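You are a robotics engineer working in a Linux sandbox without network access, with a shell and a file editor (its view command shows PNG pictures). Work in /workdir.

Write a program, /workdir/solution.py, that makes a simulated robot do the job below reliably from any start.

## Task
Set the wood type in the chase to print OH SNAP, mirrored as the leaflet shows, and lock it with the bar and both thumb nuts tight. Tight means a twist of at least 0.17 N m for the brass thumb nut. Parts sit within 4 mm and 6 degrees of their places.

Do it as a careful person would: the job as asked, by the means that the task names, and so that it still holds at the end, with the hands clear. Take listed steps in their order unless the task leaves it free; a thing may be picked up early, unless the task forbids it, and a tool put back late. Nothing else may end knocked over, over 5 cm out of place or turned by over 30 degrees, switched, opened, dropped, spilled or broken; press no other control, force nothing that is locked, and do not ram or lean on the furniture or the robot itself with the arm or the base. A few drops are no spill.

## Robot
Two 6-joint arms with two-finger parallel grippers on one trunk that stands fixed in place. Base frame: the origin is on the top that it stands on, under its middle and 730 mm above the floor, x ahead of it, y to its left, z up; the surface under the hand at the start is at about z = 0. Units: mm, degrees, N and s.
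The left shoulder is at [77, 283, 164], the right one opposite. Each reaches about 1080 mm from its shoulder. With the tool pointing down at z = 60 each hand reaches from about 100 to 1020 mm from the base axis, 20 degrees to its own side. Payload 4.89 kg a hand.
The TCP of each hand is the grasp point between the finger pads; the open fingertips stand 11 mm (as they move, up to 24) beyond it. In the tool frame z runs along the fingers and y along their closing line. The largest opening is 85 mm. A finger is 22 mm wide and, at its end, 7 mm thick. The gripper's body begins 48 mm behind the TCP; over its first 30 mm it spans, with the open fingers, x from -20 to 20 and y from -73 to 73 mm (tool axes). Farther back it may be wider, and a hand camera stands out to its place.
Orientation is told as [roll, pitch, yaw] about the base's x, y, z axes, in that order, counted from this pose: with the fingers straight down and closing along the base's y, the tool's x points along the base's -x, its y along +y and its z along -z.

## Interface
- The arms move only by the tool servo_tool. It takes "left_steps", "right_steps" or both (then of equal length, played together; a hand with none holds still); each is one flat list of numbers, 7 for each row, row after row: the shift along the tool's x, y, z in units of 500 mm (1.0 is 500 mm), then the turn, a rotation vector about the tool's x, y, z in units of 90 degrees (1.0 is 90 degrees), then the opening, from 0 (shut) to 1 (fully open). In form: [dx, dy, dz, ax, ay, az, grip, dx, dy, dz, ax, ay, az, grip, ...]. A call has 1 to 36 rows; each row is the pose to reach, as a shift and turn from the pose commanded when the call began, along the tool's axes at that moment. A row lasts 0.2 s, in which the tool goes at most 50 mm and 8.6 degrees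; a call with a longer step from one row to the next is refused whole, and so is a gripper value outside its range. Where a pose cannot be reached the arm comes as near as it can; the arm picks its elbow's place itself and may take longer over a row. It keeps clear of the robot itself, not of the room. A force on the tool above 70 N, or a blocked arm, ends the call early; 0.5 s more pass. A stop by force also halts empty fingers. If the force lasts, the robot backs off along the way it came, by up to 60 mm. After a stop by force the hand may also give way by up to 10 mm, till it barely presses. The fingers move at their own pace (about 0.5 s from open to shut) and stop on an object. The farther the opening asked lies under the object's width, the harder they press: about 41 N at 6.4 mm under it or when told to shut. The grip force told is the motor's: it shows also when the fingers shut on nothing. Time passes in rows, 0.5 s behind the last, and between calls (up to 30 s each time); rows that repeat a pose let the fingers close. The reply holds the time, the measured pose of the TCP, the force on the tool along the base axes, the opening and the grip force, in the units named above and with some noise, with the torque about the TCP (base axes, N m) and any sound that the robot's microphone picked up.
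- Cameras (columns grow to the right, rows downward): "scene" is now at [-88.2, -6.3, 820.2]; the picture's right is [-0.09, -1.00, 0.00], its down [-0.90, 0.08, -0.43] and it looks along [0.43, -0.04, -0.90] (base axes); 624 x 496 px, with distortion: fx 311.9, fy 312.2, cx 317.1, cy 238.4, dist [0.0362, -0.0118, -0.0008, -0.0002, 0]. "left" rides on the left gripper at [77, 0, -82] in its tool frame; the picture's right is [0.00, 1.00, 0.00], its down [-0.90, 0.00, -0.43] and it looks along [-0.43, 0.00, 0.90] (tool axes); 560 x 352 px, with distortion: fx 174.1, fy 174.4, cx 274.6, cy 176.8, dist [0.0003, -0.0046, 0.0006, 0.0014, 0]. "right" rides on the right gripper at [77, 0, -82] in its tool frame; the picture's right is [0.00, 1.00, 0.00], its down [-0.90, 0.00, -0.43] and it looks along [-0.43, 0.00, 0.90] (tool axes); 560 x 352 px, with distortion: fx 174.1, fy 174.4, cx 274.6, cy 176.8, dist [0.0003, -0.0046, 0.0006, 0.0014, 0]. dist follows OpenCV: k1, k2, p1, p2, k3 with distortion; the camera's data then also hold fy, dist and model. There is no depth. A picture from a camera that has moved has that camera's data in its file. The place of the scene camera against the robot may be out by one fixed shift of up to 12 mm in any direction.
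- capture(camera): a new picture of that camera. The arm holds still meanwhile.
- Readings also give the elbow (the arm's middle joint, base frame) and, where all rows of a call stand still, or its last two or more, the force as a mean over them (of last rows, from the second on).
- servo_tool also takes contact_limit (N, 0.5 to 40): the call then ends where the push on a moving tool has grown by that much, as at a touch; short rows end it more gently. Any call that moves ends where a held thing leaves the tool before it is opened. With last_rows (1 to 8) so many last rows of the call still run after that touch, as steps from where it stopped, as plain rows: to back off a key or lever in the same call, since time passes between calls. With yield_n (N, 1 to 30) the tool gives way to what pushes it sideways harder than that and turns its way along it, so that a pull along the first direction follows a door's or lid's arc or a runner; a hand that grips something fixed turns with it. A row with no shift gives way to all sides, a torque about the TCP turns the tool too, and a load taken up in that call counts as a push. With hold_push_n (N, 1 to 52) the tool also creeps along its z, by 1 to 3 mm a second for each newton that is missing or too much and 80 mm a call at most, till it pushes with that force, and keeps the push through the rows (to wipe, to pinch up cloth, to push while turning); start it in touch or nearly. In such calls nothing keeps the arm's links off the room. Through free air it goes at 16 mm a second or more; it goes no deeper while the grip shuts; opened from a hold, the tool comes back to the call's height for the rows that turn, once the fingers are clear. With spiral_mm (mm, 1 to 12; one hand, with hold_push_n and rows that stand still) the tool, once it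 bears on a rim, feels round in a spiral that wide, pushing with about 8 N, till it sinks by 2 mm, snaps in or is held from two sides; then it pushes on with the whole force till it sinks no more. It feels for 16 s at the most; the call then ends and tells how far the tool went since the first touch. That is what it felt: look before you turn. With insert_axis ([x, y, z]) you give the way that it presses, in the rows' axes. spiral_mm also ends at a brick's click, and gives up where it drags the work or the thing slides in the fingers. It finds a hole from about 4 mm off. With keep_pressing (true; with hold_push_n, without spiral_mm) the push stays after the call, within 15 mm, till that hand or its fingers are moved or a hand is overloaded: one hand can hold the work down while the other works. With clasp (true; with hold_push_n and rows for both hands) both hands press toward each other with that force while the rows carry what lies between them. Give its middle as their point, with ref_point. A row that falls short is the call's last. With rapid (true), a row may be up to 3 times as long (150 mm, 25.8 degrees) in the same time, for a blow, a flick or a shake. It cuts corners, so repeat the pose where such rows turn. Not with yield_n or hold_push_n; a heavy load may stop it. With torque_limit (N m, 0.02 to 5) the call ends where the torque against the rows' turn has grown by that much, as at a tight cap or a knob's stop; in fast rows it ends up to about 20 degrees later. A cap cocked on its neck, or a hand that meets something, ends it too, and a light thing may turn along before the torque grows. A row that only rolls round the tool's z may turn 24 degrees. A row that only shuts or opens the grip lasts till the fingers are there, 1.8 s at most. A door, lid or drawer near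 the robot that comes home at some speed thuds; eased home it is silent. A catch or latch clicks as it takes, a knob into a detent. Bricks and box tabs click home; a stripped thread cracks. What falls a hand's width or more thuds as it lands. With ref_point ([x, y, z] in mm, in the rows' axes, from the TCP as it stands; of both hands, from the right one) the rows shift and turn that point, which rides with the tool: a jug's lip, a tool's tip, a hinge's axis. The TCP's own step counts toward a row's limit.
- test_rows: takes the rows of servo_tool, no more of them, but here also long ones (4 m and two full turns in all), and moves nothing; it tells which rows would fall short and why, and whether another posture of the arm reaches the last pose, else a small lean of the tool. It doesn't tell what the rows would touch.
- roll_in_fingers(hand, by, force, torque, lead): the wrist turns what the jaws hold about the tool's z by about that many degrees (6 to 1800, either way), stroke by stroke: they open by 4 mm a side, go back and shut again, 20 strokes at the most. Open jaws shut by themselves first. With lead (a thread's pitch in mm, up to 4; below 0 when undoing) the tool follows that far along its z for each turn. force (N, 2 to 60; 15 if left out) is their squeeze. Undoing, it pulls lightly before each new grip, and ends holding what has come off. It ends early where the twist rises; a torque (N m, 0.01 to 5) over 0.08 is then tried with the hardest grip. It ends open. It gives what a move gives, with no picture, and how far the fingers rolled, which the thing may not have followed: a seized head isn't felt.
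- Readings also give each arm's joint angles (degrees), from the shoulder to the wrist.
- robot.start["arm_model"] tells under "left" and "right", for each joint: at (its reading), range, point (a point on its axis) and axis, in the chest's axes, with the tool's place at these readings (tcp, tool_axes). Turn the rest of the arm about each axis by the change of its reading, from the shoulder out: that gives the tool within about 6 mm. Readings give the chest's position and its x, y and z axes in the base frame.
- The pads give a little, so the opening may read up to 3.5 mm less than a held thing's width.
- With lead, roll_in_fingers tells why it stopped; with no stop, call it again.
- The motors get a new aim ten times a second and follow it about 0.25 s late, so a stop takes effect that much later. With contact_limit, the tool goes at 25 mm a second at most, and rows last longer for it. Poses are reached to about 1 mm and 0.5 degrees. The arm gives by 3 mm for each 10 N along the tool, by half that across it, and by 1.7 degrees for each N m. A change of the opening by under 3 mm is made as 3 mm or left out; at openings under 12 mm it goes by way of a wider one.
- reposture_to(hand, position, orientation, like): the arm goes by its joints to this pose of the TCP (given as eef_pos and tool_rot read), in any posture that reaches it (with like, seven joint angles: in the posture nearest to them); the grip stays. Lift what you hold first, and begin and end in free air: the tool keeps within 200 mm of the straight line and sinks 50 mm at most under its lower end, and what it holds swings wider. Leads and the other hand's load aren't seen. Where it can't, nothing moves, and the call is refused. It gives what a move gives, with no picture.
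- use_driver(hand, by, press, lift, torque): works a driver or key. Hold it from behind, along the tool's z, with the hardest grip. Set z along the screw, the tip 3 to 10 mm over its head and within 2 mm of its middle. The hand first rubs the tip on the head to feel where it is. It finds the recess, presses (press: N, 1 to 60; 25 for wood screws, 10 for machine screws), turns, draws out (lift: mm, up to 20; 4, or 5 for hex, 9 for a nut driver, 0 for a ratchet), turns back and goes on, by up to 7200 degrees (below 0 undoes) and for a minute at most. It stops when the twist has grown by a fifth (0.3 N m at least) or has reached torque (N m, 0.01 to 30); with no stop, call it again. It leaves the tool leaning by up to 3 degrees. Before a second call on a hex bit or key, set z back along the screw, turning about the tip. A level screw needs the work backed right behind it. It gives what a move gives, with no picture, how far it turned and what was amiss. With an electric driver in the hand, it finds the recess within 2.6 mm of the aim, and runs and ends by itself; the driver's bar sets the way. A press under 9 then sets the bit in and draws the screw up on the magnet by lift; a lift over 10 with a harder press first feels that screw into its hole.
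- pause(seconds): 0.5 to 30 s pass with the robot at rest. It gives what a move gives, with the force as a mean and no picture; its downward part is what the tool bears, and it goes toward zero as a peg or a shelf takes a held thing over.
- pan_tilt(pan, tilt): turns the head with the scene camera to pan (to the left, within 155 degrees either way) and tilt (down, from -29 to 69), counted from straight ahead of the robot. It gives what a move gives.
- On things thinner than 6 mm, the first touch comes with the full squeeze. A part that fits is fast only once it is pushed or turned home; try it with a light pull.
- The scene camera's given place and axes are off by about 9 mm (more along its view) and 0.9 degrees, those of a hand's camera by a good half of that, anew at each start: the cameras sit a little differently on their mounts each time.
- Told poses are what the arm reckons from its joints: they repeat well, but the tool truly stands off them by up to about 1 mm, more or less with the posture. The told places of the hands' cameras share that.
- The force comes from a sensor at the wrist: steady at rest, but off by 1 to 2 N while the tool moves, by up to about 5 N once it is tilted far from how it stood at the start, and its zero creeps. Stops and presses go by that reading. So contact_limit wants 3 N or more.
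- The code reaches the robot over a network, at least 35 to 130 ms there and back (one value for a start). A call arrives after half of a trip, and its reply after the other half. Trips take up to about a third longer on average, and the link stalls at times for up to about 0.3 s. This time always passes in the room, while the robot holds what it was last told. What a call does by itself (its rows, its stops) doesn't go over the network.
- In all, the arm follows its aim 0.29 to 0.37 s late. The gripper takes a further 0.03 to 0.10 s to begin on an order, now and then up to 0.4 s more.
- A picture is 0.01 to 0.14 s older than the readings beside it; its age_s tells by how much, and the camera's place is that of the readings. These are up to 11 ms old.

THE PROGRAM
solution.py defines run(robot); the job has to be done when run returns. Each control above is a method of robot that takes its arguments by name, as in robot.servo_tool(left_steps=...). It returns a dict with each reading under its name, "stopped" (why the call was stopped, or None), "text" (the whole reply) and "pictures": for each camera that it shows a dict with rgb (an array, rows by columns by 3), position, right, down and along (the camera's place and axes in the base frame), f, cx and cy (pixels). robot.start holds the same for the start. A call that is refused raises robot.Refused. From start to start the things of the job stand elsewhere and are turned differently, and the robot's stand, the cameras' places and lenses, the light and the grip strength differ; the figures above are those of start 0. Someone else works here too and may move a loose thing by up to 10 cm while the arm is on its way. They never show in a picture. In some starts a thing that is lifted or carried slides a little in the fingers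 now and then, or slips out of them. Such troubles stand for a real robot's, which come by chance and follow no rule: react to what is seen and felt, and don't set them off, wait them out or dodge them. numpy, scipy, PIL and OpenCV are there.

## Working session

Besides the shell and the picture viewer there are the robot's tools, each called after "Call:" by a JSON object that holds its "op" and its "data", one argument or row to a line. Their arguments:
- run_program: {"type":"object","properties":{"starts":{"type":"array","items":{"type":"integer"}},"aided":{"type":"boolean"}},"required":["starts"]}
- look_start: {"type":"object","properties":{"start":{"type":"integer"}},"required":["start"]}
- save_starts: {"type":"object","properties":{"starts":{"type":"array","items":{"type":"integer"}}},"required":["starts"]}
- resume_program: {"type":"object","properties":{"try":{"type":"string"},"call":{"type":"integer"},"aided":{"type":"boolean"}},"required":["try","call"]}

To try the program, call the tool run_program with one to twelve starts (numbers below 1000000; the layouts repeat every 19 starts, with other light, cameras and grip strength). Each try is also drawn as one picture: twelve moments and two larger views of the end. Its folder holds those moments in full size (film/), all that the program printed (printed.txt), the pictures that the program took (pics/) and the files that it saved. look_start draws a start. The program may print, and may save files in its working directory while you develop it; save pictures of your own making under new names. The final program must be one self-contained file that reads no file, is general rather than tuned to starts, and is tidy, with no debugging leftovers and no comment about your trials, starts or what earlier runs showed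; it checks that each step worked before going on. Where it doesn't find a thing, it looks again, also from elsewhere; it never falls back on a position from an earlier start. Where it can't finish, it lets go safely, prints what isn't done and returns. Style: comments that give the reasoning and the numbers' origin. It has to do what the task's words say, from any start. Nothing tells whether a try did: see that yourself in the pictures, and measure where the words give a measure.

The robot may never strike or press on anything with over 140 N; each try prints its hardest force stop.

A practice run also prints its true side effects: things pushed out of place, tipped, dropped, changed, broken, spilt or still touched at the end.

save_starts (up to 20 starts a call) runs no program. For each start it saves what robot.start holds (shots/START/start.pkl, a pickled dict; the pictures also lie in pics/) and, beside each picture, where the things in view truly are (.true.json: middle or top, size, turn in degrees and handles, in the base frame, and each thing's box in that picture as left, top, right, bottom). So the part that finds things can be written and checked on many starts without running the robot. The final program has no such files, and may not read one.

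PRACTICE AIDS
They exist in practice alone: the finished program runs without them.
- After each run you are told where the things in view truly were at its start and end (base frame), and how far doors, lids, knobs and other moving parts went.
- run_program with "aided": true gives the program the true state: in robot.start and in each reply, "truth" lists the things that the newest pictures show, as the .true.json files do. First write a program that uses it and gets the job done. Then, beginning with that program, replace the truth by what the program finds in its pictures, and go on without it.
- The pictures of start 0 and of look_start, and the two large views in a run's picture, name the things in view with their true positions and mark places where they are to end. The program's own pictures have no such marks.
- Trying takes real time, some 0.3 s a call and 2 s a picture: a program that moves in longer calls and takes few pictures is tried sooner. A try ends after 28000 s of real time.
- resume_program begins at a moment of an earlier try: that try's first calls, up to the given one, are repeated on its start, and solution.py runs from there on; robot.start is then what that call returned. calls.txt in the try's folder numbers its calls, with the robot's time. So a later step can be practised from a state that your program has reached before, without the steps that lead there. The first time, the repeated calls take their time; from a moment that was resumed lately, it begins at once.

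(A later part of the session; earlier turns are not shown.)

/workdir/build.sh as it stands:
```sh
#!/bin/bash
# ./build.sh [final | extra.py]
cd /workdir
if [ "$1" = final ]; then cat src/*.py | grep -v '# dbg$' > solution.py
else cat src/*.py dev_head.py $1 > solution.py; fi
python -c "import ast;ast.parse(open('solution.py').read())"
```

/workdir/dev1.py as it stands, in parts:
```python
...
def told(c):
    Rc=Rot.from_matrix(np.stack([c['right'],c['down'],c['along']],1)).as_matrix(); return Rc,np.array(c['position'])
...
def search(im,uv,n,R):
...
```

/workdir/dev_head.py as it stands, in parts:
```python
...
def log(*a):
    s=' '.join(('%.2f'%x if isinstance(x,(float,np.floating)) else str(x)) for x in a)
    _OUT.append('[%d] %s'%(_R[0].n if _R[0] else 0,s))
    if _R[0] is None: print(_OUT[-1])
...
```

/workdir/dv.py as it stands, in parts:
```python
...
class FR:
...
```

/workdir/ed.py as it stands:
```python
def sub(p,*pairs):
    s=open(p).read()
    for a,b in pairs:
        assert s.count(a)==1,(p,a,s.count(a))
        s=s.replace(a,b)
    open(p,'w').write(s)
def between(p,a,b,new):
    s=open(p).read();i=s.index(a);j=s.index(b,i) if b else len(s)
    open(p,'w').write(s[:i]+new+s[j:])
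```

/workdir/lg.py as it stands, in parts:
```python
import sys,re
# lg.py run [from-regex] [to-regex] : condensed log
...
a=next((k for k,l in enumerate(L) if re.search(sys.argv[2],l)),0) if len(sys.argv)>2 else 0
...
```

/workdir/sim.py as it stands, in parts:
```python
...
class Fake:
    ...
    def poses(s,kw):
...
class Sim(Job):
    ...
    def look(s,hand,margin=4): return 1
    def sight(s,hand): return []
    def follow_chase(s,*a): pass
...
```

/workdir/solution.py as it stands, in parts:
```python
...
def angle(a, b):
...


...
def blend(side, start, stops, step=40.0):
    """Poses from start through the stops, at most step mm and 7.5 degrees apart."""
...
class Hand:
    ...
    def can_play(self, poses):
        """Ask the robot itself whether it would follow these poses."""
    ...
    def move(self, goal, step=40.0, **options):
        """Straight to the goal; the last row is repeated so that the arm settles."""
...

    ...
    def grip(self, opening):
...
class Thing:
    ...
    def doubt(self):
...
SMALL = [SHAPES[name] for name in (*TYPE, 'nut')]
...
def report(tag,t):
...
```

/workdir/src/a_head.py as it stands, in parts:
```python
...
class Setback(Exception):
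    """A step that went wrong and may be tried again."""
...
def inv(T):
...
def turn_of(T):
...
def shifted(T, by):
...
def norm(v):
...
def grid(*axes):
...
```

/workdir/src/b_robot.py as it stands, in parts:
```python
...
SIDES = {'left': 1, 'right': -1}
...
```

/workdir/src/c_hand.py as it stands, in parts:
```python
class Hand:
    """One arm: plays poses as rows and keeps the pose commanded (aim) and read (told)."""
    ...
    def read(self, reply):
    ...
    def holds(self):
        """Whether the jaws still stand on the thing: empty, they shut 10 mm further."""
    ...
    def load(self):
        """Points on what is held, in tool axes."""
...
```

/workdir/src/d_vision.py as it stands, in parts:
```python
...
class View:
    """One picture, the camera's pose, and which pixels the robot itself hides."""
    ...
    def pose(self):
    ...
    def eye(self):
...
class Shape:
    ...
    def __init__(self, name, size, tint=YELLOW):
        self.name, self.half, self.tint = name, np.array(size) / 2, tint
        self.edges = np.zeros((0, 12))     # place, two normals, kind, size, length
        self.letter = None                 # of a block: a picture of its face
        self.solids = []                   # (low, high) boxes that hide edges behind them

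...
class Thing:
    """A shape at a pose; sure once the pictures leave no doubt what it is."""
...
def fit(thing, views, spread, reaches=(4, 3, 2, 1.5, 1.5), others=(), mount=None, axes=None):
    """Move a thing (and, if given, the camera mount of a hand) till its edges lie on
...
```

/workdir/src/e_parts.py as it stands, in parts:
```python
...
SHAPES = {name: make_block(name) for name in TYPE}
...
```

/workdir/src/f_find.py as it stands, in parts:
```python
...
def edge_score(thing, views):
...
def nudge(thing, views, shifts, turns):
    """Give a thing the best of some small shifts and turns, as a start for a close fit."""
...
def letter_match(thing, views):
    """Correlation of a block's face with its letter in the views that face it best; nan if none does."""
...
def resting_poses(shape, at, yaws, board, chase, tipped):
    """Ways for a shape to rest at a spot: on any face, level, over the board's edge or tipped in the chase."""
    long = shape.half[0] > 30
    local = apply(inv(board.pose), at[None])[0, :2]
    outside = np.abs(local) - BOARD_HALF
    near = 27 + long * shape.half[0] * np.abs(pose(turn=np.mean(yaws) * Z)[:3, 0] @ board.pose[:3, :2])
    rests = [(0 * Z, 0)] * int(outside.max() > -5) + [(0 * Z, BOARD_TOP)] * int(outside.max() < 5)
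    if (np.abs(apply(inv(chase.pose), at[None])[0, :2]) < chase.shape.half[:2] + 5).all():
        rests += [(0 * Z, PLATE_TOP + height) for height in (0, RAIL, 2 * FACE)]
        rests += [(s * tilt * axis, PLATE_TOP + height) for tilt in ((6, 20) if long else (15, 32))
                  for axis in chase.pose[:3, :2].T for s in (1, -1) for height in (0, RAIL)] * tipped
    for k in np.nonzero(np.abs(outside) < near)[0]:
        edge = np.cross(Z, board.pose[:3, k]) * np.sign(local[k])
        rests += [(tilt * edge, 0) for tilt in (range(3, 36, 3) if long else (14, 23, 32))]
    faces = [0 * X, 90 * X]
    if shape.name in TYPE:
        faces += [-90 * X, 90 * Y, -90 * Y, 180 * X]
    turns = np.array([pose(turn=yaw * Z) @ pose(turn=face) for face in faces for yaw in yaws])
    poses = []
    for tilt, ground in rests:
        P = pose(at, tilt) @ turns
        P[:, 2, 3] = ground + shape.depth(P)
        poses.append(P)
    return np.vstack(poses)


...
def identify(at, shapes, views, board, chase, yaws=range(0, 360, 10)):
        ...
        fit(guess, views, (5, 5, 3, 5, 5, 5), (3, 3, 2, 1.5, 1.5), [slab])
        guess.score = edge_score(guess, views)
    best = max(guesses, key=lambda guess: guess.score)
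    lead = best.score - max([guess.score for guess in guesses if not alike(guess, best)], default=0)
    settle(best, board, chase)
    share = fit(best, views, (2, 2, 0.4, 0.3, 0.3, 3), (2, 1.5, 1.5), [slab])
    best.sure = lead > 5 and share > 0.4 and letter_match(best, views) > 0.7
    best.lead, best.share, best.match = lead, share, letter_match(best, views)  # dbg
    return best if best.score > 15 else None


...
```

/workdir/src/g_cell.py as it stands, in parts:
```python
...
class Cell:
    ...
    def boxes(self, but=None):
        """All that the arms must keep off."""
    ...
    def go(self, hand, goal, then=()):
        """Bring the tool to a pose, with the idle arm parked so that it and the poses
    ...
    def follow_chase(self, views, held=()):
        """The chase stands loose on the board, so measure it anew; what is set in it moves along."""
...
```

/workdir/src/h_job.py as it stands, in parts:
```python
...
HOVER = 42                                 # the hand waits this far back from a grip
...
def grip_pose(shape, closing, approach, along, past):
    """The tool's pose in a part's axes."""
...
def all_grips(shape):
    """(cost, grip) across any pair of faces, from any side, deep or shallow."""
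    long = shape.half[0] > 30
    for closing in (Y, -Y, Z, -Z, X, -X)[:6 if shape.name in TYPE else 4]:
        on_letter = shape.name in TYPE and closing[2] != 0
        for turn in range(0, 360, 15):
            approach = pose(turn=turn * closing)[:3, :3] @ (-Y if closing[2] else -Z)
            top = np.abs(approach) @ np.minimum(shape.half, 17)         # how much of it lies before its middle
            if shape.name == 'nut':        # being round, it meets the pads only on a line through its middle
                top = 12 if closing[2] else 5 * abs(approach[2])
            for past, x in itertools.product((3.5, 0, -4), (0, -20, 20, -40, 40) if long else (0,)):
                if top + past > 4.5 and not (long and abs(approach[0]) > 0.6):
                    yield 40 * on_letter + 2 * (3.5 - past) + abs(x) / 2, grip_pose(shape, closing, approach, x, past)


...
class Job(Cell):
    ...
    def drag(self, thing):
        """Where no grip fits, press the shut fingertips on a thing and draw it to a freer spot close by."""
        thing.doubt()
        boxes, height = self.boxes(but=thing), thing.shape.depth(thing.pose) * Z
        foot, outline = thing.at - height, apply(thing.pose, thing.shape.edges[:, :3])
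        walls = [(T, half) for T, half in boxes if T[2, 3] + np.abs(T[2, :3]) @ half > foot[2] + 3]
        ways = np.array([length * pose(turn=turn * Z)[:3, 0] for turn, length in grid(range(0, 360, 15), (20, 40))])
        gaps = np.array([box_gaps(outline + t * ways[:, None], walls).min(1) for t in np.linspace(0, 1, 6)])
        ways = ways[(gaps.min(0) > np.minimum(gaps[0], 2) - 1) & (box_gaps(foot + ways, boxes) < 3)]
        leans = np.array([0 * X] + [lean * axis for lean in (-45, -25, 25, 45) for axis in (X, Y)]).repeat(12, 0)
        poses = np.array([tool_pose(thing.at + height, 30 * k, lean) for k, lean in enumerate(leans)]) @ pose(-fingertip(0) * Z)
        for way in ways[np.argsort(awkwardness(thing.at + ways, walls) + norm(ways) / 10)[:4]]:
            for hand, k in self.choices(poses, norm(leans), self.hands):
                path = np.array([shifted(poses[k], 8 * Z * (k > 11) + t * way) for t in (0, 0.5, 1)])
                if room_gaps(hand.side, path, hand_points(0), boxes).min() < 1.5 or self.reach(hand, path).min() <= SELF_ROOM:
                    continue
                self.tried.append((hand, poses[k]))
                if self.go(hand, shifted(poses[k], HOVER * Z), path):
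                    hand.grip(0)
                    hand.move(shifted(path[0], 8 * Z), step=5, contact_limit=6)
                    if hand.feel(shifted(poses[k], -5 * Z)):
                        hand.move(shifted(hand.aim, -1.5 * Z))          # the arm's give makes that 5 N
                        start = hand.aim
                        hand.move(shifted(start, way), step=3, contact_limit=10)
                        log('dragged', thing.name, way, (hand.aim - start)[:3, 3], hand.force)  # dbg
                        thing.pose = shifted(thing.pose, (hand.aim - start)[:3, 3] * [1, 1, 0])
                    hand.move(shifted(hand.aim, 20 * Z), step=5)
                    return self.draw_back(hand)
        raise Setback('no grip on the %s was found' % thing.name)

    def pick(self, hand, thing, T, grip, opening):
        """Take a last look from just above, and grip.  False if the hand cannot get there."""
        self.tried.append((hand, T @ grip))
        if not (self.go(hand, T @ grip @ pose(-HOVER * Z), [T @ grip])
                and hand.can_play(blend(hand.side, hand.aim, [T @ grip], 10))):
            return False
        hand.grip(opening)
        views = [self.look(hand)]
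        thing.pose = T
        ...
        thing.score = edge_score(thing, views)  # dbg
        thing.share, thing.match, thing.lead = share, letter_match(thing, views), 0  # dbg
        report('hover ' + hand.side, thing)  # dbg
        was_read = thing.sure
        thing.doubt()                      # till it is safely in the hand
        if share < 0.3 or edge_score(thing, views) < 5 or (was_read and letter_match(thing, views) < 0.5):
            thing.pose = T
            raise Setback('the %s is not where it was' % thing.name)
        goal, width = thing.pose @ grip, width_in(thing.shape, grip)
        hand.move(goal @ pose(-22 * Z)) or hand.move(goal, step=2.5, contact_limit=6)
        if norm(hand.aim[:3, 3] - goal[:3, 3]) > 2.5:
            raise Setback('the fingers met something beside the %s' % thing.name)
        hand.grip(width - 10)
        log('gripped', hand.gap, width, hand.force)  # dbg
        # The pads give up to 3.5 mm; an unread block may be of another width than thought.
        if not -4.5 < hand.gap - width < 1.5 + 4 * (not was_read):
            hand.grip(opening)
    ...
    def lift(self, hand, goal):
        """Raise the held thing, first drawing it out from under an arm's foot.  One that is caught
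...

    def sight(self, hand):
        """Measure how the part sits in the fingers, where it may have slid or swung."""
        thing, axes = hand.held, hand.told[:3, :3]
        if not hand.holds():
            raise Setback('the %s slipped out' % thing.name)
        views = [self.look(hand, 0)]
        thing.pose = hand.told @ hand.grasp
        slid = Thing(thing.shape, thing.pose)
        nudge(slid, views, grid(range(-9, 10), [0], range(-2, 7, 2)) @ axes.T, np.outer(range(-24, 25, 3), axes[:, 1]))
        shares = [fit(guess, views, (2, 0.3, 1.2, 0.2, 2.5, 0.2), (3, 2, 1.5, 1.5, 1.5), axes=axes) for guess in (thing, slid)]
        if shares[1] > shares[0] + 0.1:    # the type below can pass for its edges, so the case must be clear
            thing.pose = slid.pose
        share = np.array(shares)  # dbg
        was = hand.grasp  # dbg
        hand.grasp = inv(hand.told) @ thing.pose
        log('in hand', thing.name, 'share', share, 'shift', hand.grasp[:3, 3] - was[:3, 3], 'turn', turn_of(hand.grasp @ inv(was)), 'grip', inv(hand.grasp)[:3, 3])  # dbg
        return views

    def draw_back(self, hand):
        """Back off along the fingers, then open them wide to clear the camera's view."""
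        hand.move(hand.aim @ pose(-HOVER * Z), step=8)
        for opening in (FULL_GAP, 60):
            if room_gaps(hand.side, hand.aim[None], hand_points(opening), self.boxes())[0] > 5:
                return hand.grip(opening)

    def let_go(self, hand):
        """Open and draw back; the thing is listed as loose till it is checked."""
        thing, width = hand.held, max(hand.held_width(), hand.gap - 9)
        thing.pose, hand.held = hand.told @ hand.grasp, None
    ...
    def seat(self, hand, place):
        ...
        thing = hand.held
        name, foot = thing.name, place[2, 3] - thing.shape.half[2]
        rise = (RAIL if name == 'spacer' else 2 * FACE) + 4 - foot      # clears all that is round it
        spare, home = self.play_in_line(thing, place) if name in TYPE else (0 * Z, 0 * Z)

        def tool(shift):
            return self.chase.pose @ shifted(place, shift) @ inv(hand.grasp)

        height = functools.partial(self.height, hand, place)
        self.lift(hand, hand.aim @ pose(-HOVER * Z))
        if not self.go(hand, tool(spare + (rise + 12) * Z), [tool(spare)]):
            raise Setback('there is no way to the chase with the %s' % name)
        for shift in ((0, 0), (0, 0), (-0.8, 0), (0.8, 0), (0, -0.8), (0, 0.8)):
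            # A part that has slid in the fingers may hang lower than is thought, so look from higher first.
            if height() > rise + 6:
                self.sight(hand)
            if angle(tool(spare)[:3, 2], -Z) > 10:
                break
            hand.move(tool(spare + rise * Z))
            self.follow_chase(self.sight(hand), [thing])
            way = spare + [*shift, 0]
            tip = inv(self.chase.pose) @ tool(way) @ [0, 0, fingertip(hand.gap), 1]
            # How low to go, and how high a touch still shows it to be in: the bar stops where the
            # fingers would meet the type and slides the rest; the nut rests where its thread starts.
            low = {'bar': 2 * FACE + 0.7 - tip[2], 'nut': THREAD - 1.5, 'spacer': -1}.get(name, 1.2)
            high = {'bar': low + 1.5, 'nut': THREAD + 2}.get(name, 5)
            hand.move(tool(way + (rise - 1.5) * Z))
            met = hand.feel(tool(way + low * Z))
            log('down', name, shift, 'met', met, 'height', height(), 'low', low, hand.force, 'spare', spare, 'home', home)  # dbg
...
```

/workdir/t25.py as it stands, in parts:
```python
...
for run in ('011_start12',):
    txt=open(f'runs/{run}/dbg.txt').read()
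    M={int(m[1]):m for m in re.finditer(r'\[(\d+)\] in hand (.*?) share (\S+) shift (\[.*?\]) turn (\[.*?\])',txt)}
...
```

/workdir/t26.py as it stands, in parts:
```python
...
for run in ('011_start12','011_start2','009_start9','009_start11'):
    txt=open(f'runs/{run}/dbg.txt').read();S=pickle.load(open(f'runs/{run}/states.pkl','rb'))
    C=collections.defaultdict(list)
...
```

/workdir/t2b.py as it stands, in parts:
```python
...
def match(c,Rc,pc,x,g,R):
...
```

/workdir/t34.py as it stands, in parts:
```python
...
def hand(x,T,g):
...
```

```bash
cd /workdir && cat > t37.py <<'E'
from dv import *
import re
def cases(run):
    S=pickle.load(open(f'runs/{run}/states.pkl','rb'));st=pickle.loads(S[max(S)])
    C,_=load(run);H={s:Hand(FR(C[0]['read']),s) for s in SIDES}
    for h,x in zip(H.values(),st['hands']): h.mount=np.array(x['mount'])
    for l in open(f'runs/{run}/dbg.txt'):
        m=re.match(r'\[(\d+)\] in hand (bar|spacer) .*grip \[(.*?)\]',l)
        if m:
            c=[c for c in C if c['call']==int(m.group(1))][0]
            for h in H.values(): h.read(c['read'])
            h=H[c['side']]
            yield int(m.group(1)),m.group(2),h,View(c['pic'],h,[],0),np.array(m.group(3).split(),float)
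for run in sys.argv[1:]:
  for call,name,h,v,g in cases(run):
    if abs(g[2]-24)>7: continue
    sh=SHAPES[name];axes=h.told[:3,:3]
    T0=h.told@inv(shifted(grip_pose(sh,Y,-Z,0,0),g-grip_pose(sh,Y,-Z,0,0)[:3,3]))
    t0=time.time();out=[]
    for x in np.arange(-sh.half[0],sh.half[0]+1,5):
        t=Thing(sh,T0@pose(x*X));s=fit(t,[v],(3,0.3,1.2,0.2,2.5,0.2),(3,2,1.5,1.5),axes=axes)
        out.append((round(edge_score(t,[v])),round(s,2),x,(inv(T0)@t.pose)[:3,3].round(1).tolist()))
    print(run,call,name,'%.1fs'%(time.time()-t0),sorted(out)[::-1][:4],[o for o in out if abs(o[2])<3][:1])
E
python t37.py 017_start192 017_start207 017_start196 014_start7
```

```text
017_start192 177 spacer 0.2s [(107, np.float64(0.63), np.float64(2.5), [1.3, 0.1, -0.3]), (103, np.float64(0.67), np.float64(-2.5), [-2.3, 0.1, 0.6]), (60, np.float64(0.55), np.float64(-7.5), [-6.9, 0.1, 0.2]), (55, np.float64(0.52), np.float64(7.5), [7.4, 0.1, 0.2])] [(103, np.float64(0.67), np.float64(-2.5), [-2.3, 0.1, 0.6])]
017_start192 179 spacer 0.2s [(93, np.float64(0.78), np.float64(-2.5), [-2.6, 0.1, 0.8]), (66, np.float64(0.61), np.float64(2.5), [1.5, 0.0, 0.3]), (50, np.float64(0.49), np.float64(7.5), [5.8, 0.0, 0.8]), (45, np.float64(0.57), np.float64(12.5), [11.2, 0.0, 0.1])] [(93, np.float64(0.78), np.float64(-2.5), [-2.6, 0.1, 0.8])]
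017_start192 753 bar 0.9s [(83, np.float64(0.81), np.float64(-75.0), [-76.1, -0.2, 0.1]), (82, np.float64(0.83), np.float64(-80.0), [-78.0, -0.2, 0.0]), (79, np.float64(0.6), np.float64(-45.0), [-45.7, -0.1, -0.0]), (77, np.float64(0.69), np.float64(-70.0), [-69.9, -0.2, -0.0])] [(-24, np.float64(0.39), np.float64(0.0), [0.2, -0.0, 0.1])]
017_start192 755 bar 0.9s [(48, np.float64(0.81), np.float64(-80.0), [-77.8, -0.2, 0.2]), (47, np.float64(0.81), np.float64(-75.0), [-76.2, -0.2, -0.0]), (40, np.float64(0.68), np.float64(-70.0), [-70.1, -0.2, 0.1]), (38, np.float64(0.6), np.float64(-60.0), [-60.1, -0.1, -0.0])] [(-9, np.float64(0.44), np.float64(0.0), [-0.0, -0.0, -0.1])]
017_start192 760 bar 0.9s [(50, np.float64(0.84), np.float64(-75.0), [-76.7, -0.1, 0.7]), (49, np.float64(0.76), np.float64(-80.0), [-78.5, -0.1, 0.6]), (45, np.float64(0.65), np.float64(-70.0), [-70.0, -0.1, 0.6]), (39, np.float64(0.6), np.float64(-40.0), [-39.3, -0.1, 0.6])] [(-16, np.float64(0.36), np.float64(0.0), [0.4, -0.0, 0.2])]
017_start192 911 bar 0.9s [(72, np.float64(0.83), np.float64(0.0), [0.1, 0.0, 0.0]), (70, np.float64(0.69), np.float64(25.0), [25.4, 0.0, -0.0]), (70, np.float64(0.68), np.float64(-5.0), [-4.7, 0.0, -0.3]), (70, np.float64(0.62), np.float64(35.0), [35.0, 0.0, 0.1])] [(72, np.float64(0.83), np.float64(0.0), [0.1, 0.0, 0.0])]
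017_start192 913 bar 0.9s [(81, np.float64(0.87), np.float64(0.0), [-0.0, 0.0, -0.0]), (69, np.float64(0.71), np.float64(20.0), [19.5, -0.0, -0.0]), (68, np.float64(0.76), np.float64(25.0), [25.2, -0.0, -0.0]), (67, np.float64(0.7), np.float64(-5.0), [-5.2, 0.0, -0.3])] [(81, np.float64(0.87), np.float64(0.0), [-0.0, 0.0, -0.0])]
017_start207 140 spacer 0.2s [(130, np.float64(0.32), np.float64(-2.5), [-1.9, 0.1, 0.4]), (104, np.float64(0.36), np.float64(2.5), [2.4, 0.2, 0.0]), (81, np.float64(0.32), np.float64(-7.5), [-5.9, 0.1, 0.6]), (56, np.float64(0.32), np.float64(-12.5), [-14.1, 0.1, -0.2])] [(130, np.float64(0.32), np.float64(-2.5), [-1.9, 0.1, 0.4])]
017_start207 166 spacer 0.2s [(83, np.float64(0.61), np.float64(-2.5), [-2.2, 0.1, 0.6]), (76, np.float64(0.71), np.float64(2.5), [1.9, 0.1, -0.6]), (53, np.float64(0.55), np.float64(-7.5), [-6.1, 0.1, 0.2]), (39, np.float64(0.56), np.float64(-12.5), [-14.3, 0.1, 0.4])] [(83, np.float64(0.61), np.float64(-2.5), [-2.2, 0.1, 0.6])]
017_start207 168 spacer 0.2s [(118, np.float64(0.76), np.float64(2.5), [-0.1, 0.2, -0.2]), (96, np.float64(0.79), np.float64(-2.5), [-2.0, 0.2, 0.5]), (61, np.float64(0.51), np.float64(7.5), [6.6, 0.2, 0.9]), (60, np.float64(0.51), np.float64(12.5), [9.2, 0.2, 0.5])] [(96, np.float64(0.79), np.float64(-2.5), [-2.0, 0.2, 0.5])]
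017_start207 438 bar 0.8s [(81, np.float64(0.86), np.float64(0.0), [0.1, 0.1, -0.1]), (58, np.float64(0.76), np.float64(5.0), [5.7, 0.1, 0.0]), (55, np.float64(0.78), np.float64(10.0), [10.7, 0.1, -0.2]), (54, np.float64(0.76), np.float64(-5.0), [-5.0, 0.1, -0.2])] [(81, np.float64(0.86), np.float64(0.0), [0.1, 0.1, -0.1])]
017_start207 440 bar 0.8s [(99, np.float64(0.9), np.float64(0.0), [-0.0, -0.0, 0.0]), (84, np.float64(0.75), np.float64(-5.0), [-5.4, -0.0, -0.0]), (78, np.float64(0.83), np.float64(10.0), [10.6, 0.0, 0.1]), (75, np.float64(0.77), np.float64(5.0), [5.6, 0.0, 0.2])] [(99, np.float64(0.9), np.float64(0.0), [-0.0, -0.0, 0.0])]
017_start196 172 spacer 0.2s [(119, np.float64(0.83), np.float64(2.5), [0.1, 0.1, -0.0]), (96, np.float64(0.79), np.float64(-2.5), [-3.5, 0.1, 1.0]), (63, np.float64(0.6), np.float64(-7.5), [-6.3, 0.1, 0.2]), (54, np.float64(0.51), np.float64(7.5), [6.3, 0.0, 0.2])] [(96, np.float64(0.79), np.float64(-2.5), [-3.5, 0.1, 1.0])]
017_start196 174 spacer 0.2s [(113, np.float64(0.77), np.float64(2.5), [0.9, 0.0, -0.2]), (84, np.float64(0.74), np.float64(-2.5), [-2.4, 0.0, 0.8]), (57, np.float64(0.58), np.float64(-7.5), [-6.5, 0.0, 0.2]), (56, np.float64(0.57), np.float64(7.5), [6.1, -0.0, 0.3])] [(84, np.float64(0.74), np.float64(-2.5), [-2.4, 0.0, 0.8])]
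017_start196 523 bar 0.9s [(82, np.float64(0.87), np.float64(0.0), [0.3, -0.6, 0.3]), (73, np.float64(0.76), np.float64(5.0), [5.6, -0.6, 0.2]), (72, np.float64(0.69), np.float64(20.0), [20.0, -0.5, 0.2]), (71, np.float64(0.76), np.float64(10.0), [10.9, -0.6, 0.3])] [(82, np.float64(0.87), np.float64(0.0), [0.3, -0.6, 0.3])]
017_start196 525 bar 0.9s [(85, np.float64(0.9), np.float64(0.0), [0.7, -0.6, 0.2]), (78, np.float64(0.73), np.float64(10.0), [11.2, -0.5, 0.2]), (75, np.float64(0.78), np.float64(-5.0), [-5.0, -0.5, 0.2]), (75, np.float64(0.74), np.float64(15.0), [15.0, -0.5, 0.1])] [(85, np.float64(0.9), np.float64(0.0), [0.7, -0.6, 0.2])]
014_start7 167 spacer 0.2s [(121, np.float64(0.46), np.float64(2.5), [1.2, 0.2, -0.4]), (114, np.float64(0.6), np.float64(-2.5), [-2.0, 0.1, 0.6]), (92, np.float64(0.42), np.float64(-7.5), [-5.3, 0.2, -0.2]), (70, np.float64(0.4), np.float64(7.5), [6.2, 0.1, 0.1])] [(114, np.float64(0.6), np.float64(-2.5), [-2.0, 0.1, 0.6])]
014_start7 169 spacer 0.2s [(101, np.float64(0.69), np.float64(-2.5), [-1.9, 0.2, 0.6]), (101, np.float64(0.53), np.float64(2.5), [1.6, 0.2, -0.3]), (60, np.float64(0.52), np.float64(7.5), [5.6, 0.2, 0.3]), (58, np.float64(0.52), np.float64(-12.5), [-14.5, 0.2, -0.1])] [(101, np.float64(0.69), np.float64(-2.5), [-1.9, 0.2, 0.6])]
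014_start7 500 bar 0.9s [(99, np.float64(0.9), np.float64(0.0), [-0.1, 0.0, 0.1]), (95, np.float64(0.8), np.float64(-5.0), [-3.2, 0.0, 0.5]), (84, np.float64(0.77), np.float64(20.0), [20.0, -0.0, -0.1]), (83, np.float64(0.78), np.float64(15.0), [14.6, 0.0, -0.1])] [(99, np.float64(0.9), np.float64(0.0), [-0.1, 0.0, 0.1])]
014_start7 502 bar 0.9s [(105, np.float64(0.9), np.float64(0.0), [-0.1, -0.0, -0.1]), (90, np.float64(0.79), np.float64(15.0), [15.1, -0.0, -0.1]), (90, np.float64(0.77), np.float64(20.0), [20.0, -0.0, -0.1]), (89, np.float64(0.73), np.float64(5.0), [5.1, -0.0, -0.0])] [(105, np.float64(0.9), np.float64(0.0), [-0.1, -0.0, -0.1])]
```

```bash
cd /workdir && grep -hE "(inspect [0-9]|survey|dropped|hover (left|right)) " runs/01[2467]_*/dbg.txt | python -c "
import sys,re,collections,numpy as np
D=collections.defaultdict(list)
for l in sys.stdin:
    m=re.search(r'\] (inspect|survey|dropped|hover) (?:\d |left |right )?(\S+) \[(.*?)\] tilt (\d+) sure (\d) score (-?\d+) lead (-?\d+) share (\S+) match (\S+) \| (WRONG )?.*d \[(.*?)\]',l)
    if not m: continue
    n=m.group(2); n=n if n in('bar','space','nut') else 'block'
    d=np.linalg.norm(np.array(m.group(11).split(),float))
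    D[m.group(1),n,'bad' if m.group(10) or d>6 else 'good'].append((float(m.group(8)),int(m.group(6)),float(m.group(9))))
for k in sorted(D):
    v=np.array(D[k]); print(k,len(v),'share',np.sort(v[:,0])[:6] if k[2]=='good' else np.sort(v[:,0])[::-1][:8],'score',np.sort(v[:,1])[:6] if k[2]=='good' else np.sort(v[:,1])[::-1][:8], 'match', np.sort(v[:,2])[:8] if k[0]=='hover' else '')
"; grep -h "CHECK" runs/01[467]_*/dbg.txt | python -c "
import sys,re,collections,numpy as np
D=collections.defaultdict(list)
for l in sys.stdin:
    m=re.search(r'CHECK (.*?) (\d\.\d\d) (\S+) \[(.*?)\] \[(.*?)\] (\S+)',l)
    D[m.group(1)].append((float(m.group(2)),float(m.group(3)),np.linalg.norm(np.array(m.group(4).split(),float)),np.linalg.norm(np.array(m.group(5).split(),float)),float(m.group(6))))
for k,v in D.items():
    v=np.array(v);print(k,len(v),np.sort(v[:,0])[:4],np.sort(v[:,1])[:4].round(),np.sort(v[:,2])[-3:].round(1),np.sort(v[:,3])[-3:].round(1),np.sort(v[:,4])[:3])
"
```

```text
('dropped', 'block', 'good') 2 share [0.57 0.85] score [ 91. 153.] match 
('dropped', 'nut', 'good') 2 share [0.76 0.83] score [66. 75.] match 
('dropped', 'space', 'good') 2 share [0.57 0.8 ] score [110. 189.] match 
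('hover', 'bar', 'good') 38 share [0.45 0.7  0.77 0.78 0.81 0.82] score [165. 199. 218. 219. 219. 238.] match [1. 1. 1. 1. 1. 1. 1. 1.]
('hover', 'block', 'bad') 4 share [0.29 0.24 0.19 0.05] score [ -58.  -68.  -89. -115.] match [0.14 0.27 0.28 0.28]
('hover', 'block', 'good') 236 share [0.45 0.52 0.55 0.56 0.57 0.59] score [12. 25. 25. 26. 27. 31.] match [0.36 0.38 0.39 0.39 0.39 0.39 0.39 0.4 ]
('hover', 'nut', 'good') 41 share [0.33 0.33 0.36 0.36 0.39 0.39] score [45. 47. 50. 55. 57. 59.] match [1. 1. 1. 1. 1. 1. 1. 1.]
('hover', 'space', 'bad') 1 share [0.16] score [-73.] match [1.]
('hover', 'space', 'good') 26 share [0.62 0.71 0.71 0.72 0.72 0.73] score [148. 148. 149. 150. 155. 164.] match [1. 1. 1. 1. 1. 1. 1. 1.]
('inspect', 'bar', 'bad') 1 share [0.48] score [90.] match 
('inspect', 'bar', 'good') 39 share [0.63 0.64 0.65 0.67 0.68 0.71] score [223. 225. 225. 225. 225. 226.] match 
('inspect', 'block', 'bad') 1 share [0.61] score [109.] match 
('inspect', 'block', 'good') 176 share [0.46 0.52 0.53 0.55 0.56 0.57] score [19. 38. 46. 52. 53. 55.] match 
('inspect', 'nut', 'bad') 2 share [0.38 0.21] score [28. 19.] match 
('inspect', 'nut', 'good') 9 share [0.43 0.61 0.61 0.7  0.71 0.76] score [44. 48. 51. 56. 59. 60.] match 
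('inspect', 'space', 'good') 27 share [0.6  0.6  0.67 0.68 0.68 0.69] score [175. 176. 179. 179. 179. 181.] match 
('survey', 'bar', 'good') 31 share [0.62 0.65 0.67 0.68 0.69 0.7 ] score [172. 204. 215. 218. 218. 222.] match 
('survey', 'block', 'bad') 19 share [0.84 0.73 0.71 0.69 0.69 0.68 0.67 0.65] score [91. 90. 87. 82. 79. 71. 70. 69.] match 
('survey', 'block', 'good') 270 share [0.39 0.41 0.41 0.45 0.46 0.47] score [39. 57. 60. 60. 60. 63.] match 
('survey', 'nut', 'bad') 2 share [0.53 0.47] score [18. 17.] match 
('survey', 'nut', 'good') 62 share [0.4  0.41 0.42 0.46 0.47 0.48] score [46. 48. 49. 50. 50. 50.] match 
('survey', 'space', 'good') 22 share [0.56 0.58 0.58 0.6  0.6  0.61] score [168. 168. 174. 174. 175. 180.] match 
spacer 17 [0.64 0.72 0.74 0.79] [127. 132. 142. 153.] [0.8 1.1 1.1] [0.4 0.4 0.6] [1. 1. 1.]
gingerbread man 51 [0.62 0.63 0.65 0.65] [38. 56. 56. 58.] [0.9 0.9 1. ] [0.7 0.8 1. ] [0.71 0.76 0.8 ]
O 51 [0.65 0.65 0.66 0.66] [34. 35. 35. 36.] [1.6 1.6 1.7] [0.9 0.9 1. ] [0.61 0.7  0.71]
H 52 [0.44 0.68 0.7  0.7 ] [12. 20. 29. 33.] [1.5 1.5 1.7] [0.9 1.  1.2] [0.3  0.68 0.72]
snowflake 51 [0.54 0.6  0.61 0.61] [17. 32. 51. 53.] [1.3 1.5 1.7] [0.7 0.8 0.8] [0.64 0.76 0.76]
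S 51 [0.61 0.62 0.66 0.68] [56. 60. 61. 62.] [1.  1.1 1.2] [0.8 0.8 0.9] [0.77 0.77 0.79]
N 51 [0.58 0.7  0.71 0.71] [42. 45. 50. 53.] [1.1 1.2 1.2] [0.7 0.7 0.8] [0.79 0.84 0.85]
A 51 [0.67 0.71 0.73 0.74] [57. 58. 59. 59.] [1.3 1.3 1.6] [0.6 0.6 0.6] [0.88 0.89 0.89]
P 51 [0.66 0.74 0.74 0.75] [38. 42. 42. 44.] [1.6 1.8 1.9] [1.1 1.2 1.2] [0.88 0.89 0.9 ]
! 51 [0.63 0.65 0.65 0.69] [24. 30. 31. 31.] [1.  1.  1.3] [1.  1.1 1.4] [0.77 0.79 0.8 ]
bar 20 [0.24 0.3  0.33 0.72] [-27. -26. -24.  34.] [1.7 3.  3.2] [0.8 1.8 1.9] [1. 1. 1.]
```

```bash
cd /workdir && cat ed.py && python - <<'E'
from ed import *
between('src/h_job.py','    def sight(self, hand):','    def draw_back(self, hand):','''    def sight(self, hand):
        """Measure how the part sits in the fingers, where it may have slid or swung.
        Returns the view, and the share of the part's edges that it bears out."""
        thing, axes = hand.held, hand.told[:3, :3]
        if not hand.holds():
            raise Setback('the %s slipped out' % thing.name)
        views = [self.look(hand, 0)]
        thing.pose = hand.told @ hand.grasp
        guesses = [Thing(thing.shape, thing.pose)]
        nudge(guesses[0], views, grid(range(-9, 10), [0], range(-2, 7, 2)) @ axes.T,
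              np.outer(range(-24, 25, 3), axes[:, 1]))
        if thing.shape.long:               # a strip can slide most of its length and still be held
            half = thing.shape.half[0]
            guesses += [Thing(thing.shape, thing.pose @ pose(x * X)) for x in np.arange(-half, half, 4)]
        share, *shares = [fit(guess, views, (2, 0.3, 1.2, 0.2, 2.5, 0.2), (3, 2, 1.5, 1.5, 1.5), axes=axes)
                          for guess in [thing] + guesses]
        best = guesses[np.argmax(shares)]
        shown = np.array([share, max(shares)])  # dbg
        # The type below can pass for a block's edges, so there the case has to be clearer.
        margin = 0.05 if thing.shape.long else 0.1
        if max(shares) > share + margin and edge_score(best, views) > edge_score(thing, views):
            thing.pose, share = best.pose, max(shares)
        was = hand.grasp  # dbg
        hand.grasp = inv(hand.told) @ thing.pose
        log('in hand', thing.name, 'share', shown, 'shift', hand.grasp[:3, 3] - was[:3, 3], 'turn', turn_of(hand.grasp @ inv(was)), 'grip', inv(hand.grasp)[:3, 3])  # dbg
        return views, share

''')
sub('src/d_vision.py',("""        self.name, self.half, self.tint = name, np.array(size) / 2, tint
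""","""        self.name, self.half, self.tint = name, np.array(size) / 2, tint
        self.long = size[0] > 60           # a strip, unlike blocks and nuts
"""))
E
grep -n "half\[0\] > 30\|not in SMALL\|in SMALL" src/*.py; sed -n 1,40p ed.py | head -0
cat > t38.py <<'E'
from dv import *
import re
exec(open('t37.py').read().split('for run in sys.argv')[0])
import dv
dv.log=lambda *a:None
class J(Job):
    def __init__(s): pass
    def look(s,h,m): return s.v
j=J();rng=np.random.default_rng(0);res=collections.defaultdict(list)
for run in sys.argv[1:]:
  for call,name,h,v,g in cases(run):
    if abs(g[2]-24)>7: continue
    sh=SHAPES[name]
    G=inv(shifted(grip_pose(sh,Y,-Z,0,0),g-grip_pose(sh,Y,-Z,0,0)[:3,3]))
    j.v=v;h.held=Thing(sh,np.eye(4));out=[]
    for off in (0,-40,-25,-12,-5,5,12,25,40):
        h.grasp=G@pose(off*X);t0=time.time();s=j.sight(h)[1];e=(inv(G)@h.grasp)[0,3];out.append(e);res[name,off].append(abs(e)<2.5)
    if np.abs(out).max()>2.5: print(run,call,name,np.round(out,1),'%.2f %.1fs'%(s,time.time()-t0))
for k in res: print(k,sum(res[k]),len(res[k]),end='; ')
E
python t38.py $(cd runs; ls -d 017_* 014_start{1,3,4,5,7,10,14})
```

```text
def sub(p,*pairs):
    s=open(p).read()
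    for a,b in pairs:
        assert s.count(a)==1,(p,a,s.count(a))
        s=s.replace(a,b)
    open(p,'w').write(s)
def between(p,a,b,new):
    s=open(p).read();i=s.index(a);j=s.index(b,i) if b else len(s)
    open(p,'w').write(s[:i]+new+s[j:])
src/f_find.py:78:    long = shape.half[0] > 30
src/g_cell.py:20:    if thing.shape in SMALL:
src/g_cell.py:227:            thing.sure &= names.count(thing.name) <= 1 + (thing.name == 'nut') and thing.shape in SMALL
src/g_cell.py:282:        shapes = [shape for shape in SMALL if shape.name not in taken]
src/g_cell.py:283:        if thing.shape not in SMALL or self.chase.covers(thing.at, 0):
src/g_cell.py:325:                         and (t.name == name or widely and t.shape in SMALL and SHAPES[name] in SMALL)]
src/h_job.py:34:    offsets = (0, -12, 12) if shape.half[0] > 30 else (0,)
src/h_job.py:41:    long = shape.half[0] > 30
014_start1 143 spacer [-0.1  1.2  1.  -3.1  1.  -0.   1.2 -0.   1.2] 0.60 0.1s
014_start1 497 bar [-0.2 -0.2 -0.2 -0.2 -2.7 -0.2 -0.2 -0.2 -0.2] 0.86 0.3s
014_start1 499 bar [-0.1 -0.1 -0.1 -0.1 -4.8 -0.  -0.1 -0.  -0.1] 0.86 0.3s
014_start3 489 bar [ -6.1  -3.6 -27.1 -17.2  -9.5  -6.   -3.6  -6.3  39.8] 0.19 0.2s
014_start4 171 spacer [-1.1 -1.1  0.7 -1.1 -4.8 -1.1 -1.1 -1.1 -1.1] 0.87 0.1s
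014_start4 173 spacer [-1.2 -1.2 -3.  -1.2 -4.2 -1.2 -1.2 -1.2 -1.2] 0.76 0.1s
017_start192 179 spacer [-0.7 -0.7 -2.6 -0.7 -2.6 -0.7 -0.7 -0.7 -0.7] 0.88 0.1s
017_start192 753 bar [ -78.6  -78.6 -100.9  -78.6 -100.9  -78.   -78.6  -76.   -60. ] 0.64 0.2s
017_start192 755 bar [-76.3 -76.3 -76.8 -76.3 -76.8 -94.8 -76.3 -75.7 -35.9] 0.64 0.3s
017_start192 760 bar [-92.  -39.7 -77.4 -92.  -77.4 -76.3 -76.8 -76.3 -35.9] 0.62 0.3s
017_start192 911 bar [0.1 0.1 0.  0.1 0.  5.8 0.1 0.1 0.1] 0.82 0.3s
017_start196 172 spacer [ 0.  -0.  -3.5 -0.  -3.5  0.  -0.   0.  -0. ] 0.87 0.1s
017_start203 142 spacer [ 0.1 -1.6  0.3 -4.  -0.7  0.8 -1.6  0.  -1.6] 0.58 0.1s
017_start206 463 bar [ 0.1  0.1  0.   0.1  0.   0.1 10.5  0.1  0.1] 0.89 0.2s
017_start207 140 spacer [-0.1 -0.2  0.1 -0.2  0.1 -0.1  3.3 -0.1 -0.2] 0.40 0.1s
017_start207 438 bar [ 0.1  0.1  0.1  0.1  0.1  0.2 12.3  0.2  0.1] 0.83 0.3s
017_start208 151 spacer [ 0.   1.9 -3.   1.9 -3.   0.   1.9  0.   1.9] 0.72 0.1s
017_start208 588 bar [-1.1 -1.1 -1.2 -1.1 -4.5 -1.2 11.5 -1.2 -1.1] 0.83 0.2s
017_start208 590 bar [ -0.8  -3.3 -25.   -3.3  -5.1  -0.8  -3.3  -0.8  -3.3] 0.86 0.3s
('spacer', 0) 33 33; ('spacer', -40) 33 33; ('spacer', -25) 29 33; ('spacer', -12) 31 33; ('spacer', -5) 28 33; ('spacer', 5) 33 33; ('spacer', 12) 32 33; ('spacer', 25) 33 33; ('spacer', 40) 33 33; ('bar', 0) 30 34; ('bar', -40) 29 34; ('bar', -25) 29 34; ('bar', -12) 29 34; ('bar', -5) 26 34; ('bar', 5) 29 34; ('bar', 12) 26 34; ('bar', 25) 30 34; ('bar', 40) 29 34; 
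```

```bash
cd /workdir && grep -n "sight(" src/*.py && grep -n "self.long" src/*.py && grep "in hand bar" runs/014_start3/dbg.txt | cut -c1-200; python lg.py 014_start3 'step bar' 'step nut' | grep -v CHECK | head -20
```

```text
src/h_job.py:255:    def sight(self, hand):
src/h_job.py:300:        self.sight(hand)
src/h_job.py:346:                self.sight(hand)
src/h_job.py:350:            self.follow_chase(self.sight(hand), [thing])
src/d_vision.py:97:        self.long = size[0] > 60           # a strip, unlike blocks and nuts
[489] in hand bar share [0.83 0.83] shift [-0.04 -0.02 -0.03] turn [-0.01 -0.05 -0.03] grip [-46.19   0.04  23.62]
[516] in hand bar share [0.89 0.83] shift [-0.09  0.34 -0.27] turn [ 0.01  0.16 -0.09] grip [-0.03 -0.35 23.71]
[518] in hand bar share [0.87 0.86] shift [-0.04  0.07 -0.2 ] turn [ 0.    0.07 -0.08] grip [-0.1  -0.42 23.51]
[465] == step bar cpu 51
[473] inspect 2 bar [122. 10. 6.] tilt 0 sure 1 score 259 lead 90 share 0.75 match 1.00 | bar d [-0.6 -0.5 0. ] tilt 0
[479] chase 0.91 [-0.45 -0.53 -0.06] -0.03
[479] == step bar cpu 53
[479] aside bar left [0. 0. 0.] lean 14.73 grip [0. 1. 0.] [ 0.26 0. -0.97] [-46.28 -0. 23.43] opening 40.00
[484] hover left bar [122. 9. 6.] tilt 0 sure 1 score 165 lead 0 share 0.84 match 1.00 | bar d [-0.7 -0.2 0. ] tilt 0
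[487] gripped 22.00 22.00 [ 0.4 -0.5 0.6]
[489] in hand bar share [0.83 0.83] shift [-0.04 -0.02 -0.03] turn [-0.01 -0.05 -0.03] grip [-46.19 0.04 23.62]
[495] put aside [0. 0. 0.] [335.2 184.3 40.9] [ 1. -0.2 -0.7]
[498] == step bar cpu 54
[504] inspect 2 bar [375. 162. 17.] tilt 0 sure 1 score 302 lead 169 share 0.87 match 1.00 | bar d [-0.4 -0.5 0.2] tilt 0
[509] hover left bar [375. 162. 17.] tilt 0 sure 1 score 329 lead 0 share 0.95 match 1.00 | bar d [-0.2 -0.6 0.2] tilt 0
[512] gripped 22.00 22.00 [ 0.5 -0.2 -0.1]
[516] in hand bar share [0.89 0.83] shift [-0.09 0.34 -0.27] turn [ 0.01 0.16 -0.09] grip [-0.03 -0.35 23.71]
[518] in hand bar share [0.87 0.86] shift [-0.04 0.07 -0.2 ] turn [ 0. 0.07 -0.08] grip [-0.1 -0.42 23.51]
[518] chase 0.90 [ 0.49 0.27 -0.04] 0.07
[520] down bar (0, 0) met False height 18.49 low 18.44 [-0.3 0.3 -1.3] spare [0. 0. 0.] home [0. 0. 0.]
[524] chase 0.81 [-0.26 0.08 -0.15] -0.02
```

```bash
cd /workdir && python - <<'E'
from ed import *
p='src/h_job.py'
sub(p,
("""            if angle(tool(spare)[:3, 2], -Z) > 10:
                break
            hand.move(tool(spare + rise * Z))
            self.follow_chase(self.sight(hand), [thing])
""","""            if askew():
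                break
            hand.move(tool(spare + rise * Z))
            views, share = self.sight(hand)
            if askew() or (share < 0.4 and not self.setbacks):
                break
            self.follow_chase(views, [thing])
"""),
("""        height = functools.partial(self.height, hand, place)
        self.lift(hand, hand.aim @ pose(-HOVER * Z))
""","""        def askew():
            \"\"\"Whether it has swung or slid so far that the fingers would not fit in with it.\"\"\"
            return angle(tool(spare)[:3, 2], -Z) > 10 or abs(inv(hand.grasp)[0, 3]) > 25

        height = functools.partial(self.height, hand, place)
        self.lift(hand, hand.aim @ pose(-HOVER * Z))
"""),
("""    offsets = (0, -12, 12) if shape.half[0] > 30 else (0,)
""","""    offsets = (0, -12, 12) if shape.long else (0,)
"""),
("""    long = shape.half[0] > 30
""",""),
("""(0, -20, 20, -40, 40) if long else (0,)):
                if top + past > 4.5 and not (long and abs(approach[0]) > 0.6):""","""(0, -20, 20, -40, 40) if shape.long else (0,)):
                if top + past > 4.5 and not (shape.long and abs(approach[0]) > 0.6):"""),
("""                if self.go(hand, shifted(poses[k], HOVER * Z), path):
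                    hand.grip(0)
""","""                if self.go(hand, shifted(poses[k], HOVER * Z), path):
                    self.last_look(hand, thing)
                    hand.grip(0)
"""),
)
between(p,'    def pick(self, hand, thing, T, grip, opening):',"        goal, width = thing.pose @ grip",'''    def last_look(self, hand, thing):
        """Measure a thing from just above it, for it may have been moved since it was seen."""
        views, before, was_read = [self.look(hand)], thing.pose, thing.sure
        nudge(thing, views, grid(range(-8, 9, 2), range(-8, 9, 2), [0]), np.outer((-6, -3, 0, 3, 6), Z))
        share = fit(thing, views, (3, 3, 0.5, 0.7, 0.7, 3), (3, 2, 1.5, 1.5), self.boxes(but=thing)[3:])
        thing.score = edge_score(thing, views)  # dbg
        thing.share, thing.match, thing.lead = share, letter_match(thing, views), 0  # dbg
        report('hover ' + hand.side, thing)  # dbg
        thing.doubt()                      # it is about to be touched
        if share < 0.25 or edge_score(thing, views) < 0 or (was_read and letter_match(thing, views) < 0.35):
            thing.pose = before
            raise Setback('the %s is not where it was' % thing.name)

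    def pick(self, hand, thing, T, grip, opening):
        """Grip a thing that lies at the pose T.  False if the hand cannot get there."""
        self.tried.append((hand, T @ grip))
        if not (self.go(hand, T @ grip @ pose(-HOVER * Z), [T @ grip])
                and hand.can_play(blend(hand.side, hand.aim, [T @ grip], 10))):
            return False
        hand.grip(opening)
        thing.pose, was_read = T, thing.sure
        self.last_look(hand, thing)
''')
sub('src/f_find.py',
("""    long = shape.half[0] > 30
""",""),
("27 + long * shape","27 + shape.long * shape"),
("((6, 20) if long else (15, 32))","((6, 20) if shape.long else (15, 32))"),
("(range(3, 36, 3) if long else","(range(3, 36, 3) if shape.long else"),
("""    return best if best.score > 15 else None
""","""    # The straight edges of chase and type can feign half of a strip's outline, so more is asked of a strip.
    return best if best.score > (130 if best.shape.long and share < 0.55 else 15) else None
"""))
sub('src/g_cell.py',
("    if thing.shape in SMALL:\n","    if not thing.shape.long:\n"),
("and thing.shape in SMALL\n","and not thing.shape.long\n"),
("if thing.shape not in SMALL or","if thing.shape.long or"),
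("widely and t.shape in SMALL and SHAPES[name] in SMALL)]","widely and not (t.shape.long or SHAPES[name].long))]"))
E
sed -i 's/def sight(s,hand): return \[\]/def sight(s,hand): return [],1/' sim.py
./build.sh final && awk 'length>120{print FILENAME":"FNR": "length}' solution.py | wc -l; grep -nv '# dbg$' src/*.py | awk -F: '{l=$0; sub(/^[^:]*:[^:]*:/,"",l); if(length(l)>120) print $1":"$2": "length(l)}'
```

```text
10
src/f_find.py:239: 121
src/g_cell.py:48: 126
src/g_cell.py:255: 125
src/g_cell.py:257: 121
src/g_cell.py:322: 124
src/h_job.py:102: 121
src/h_job.py:129: 125
src/h_job.py:159: 124
src/h_job.py:187: 128
src/h_job.py:191: 126
```

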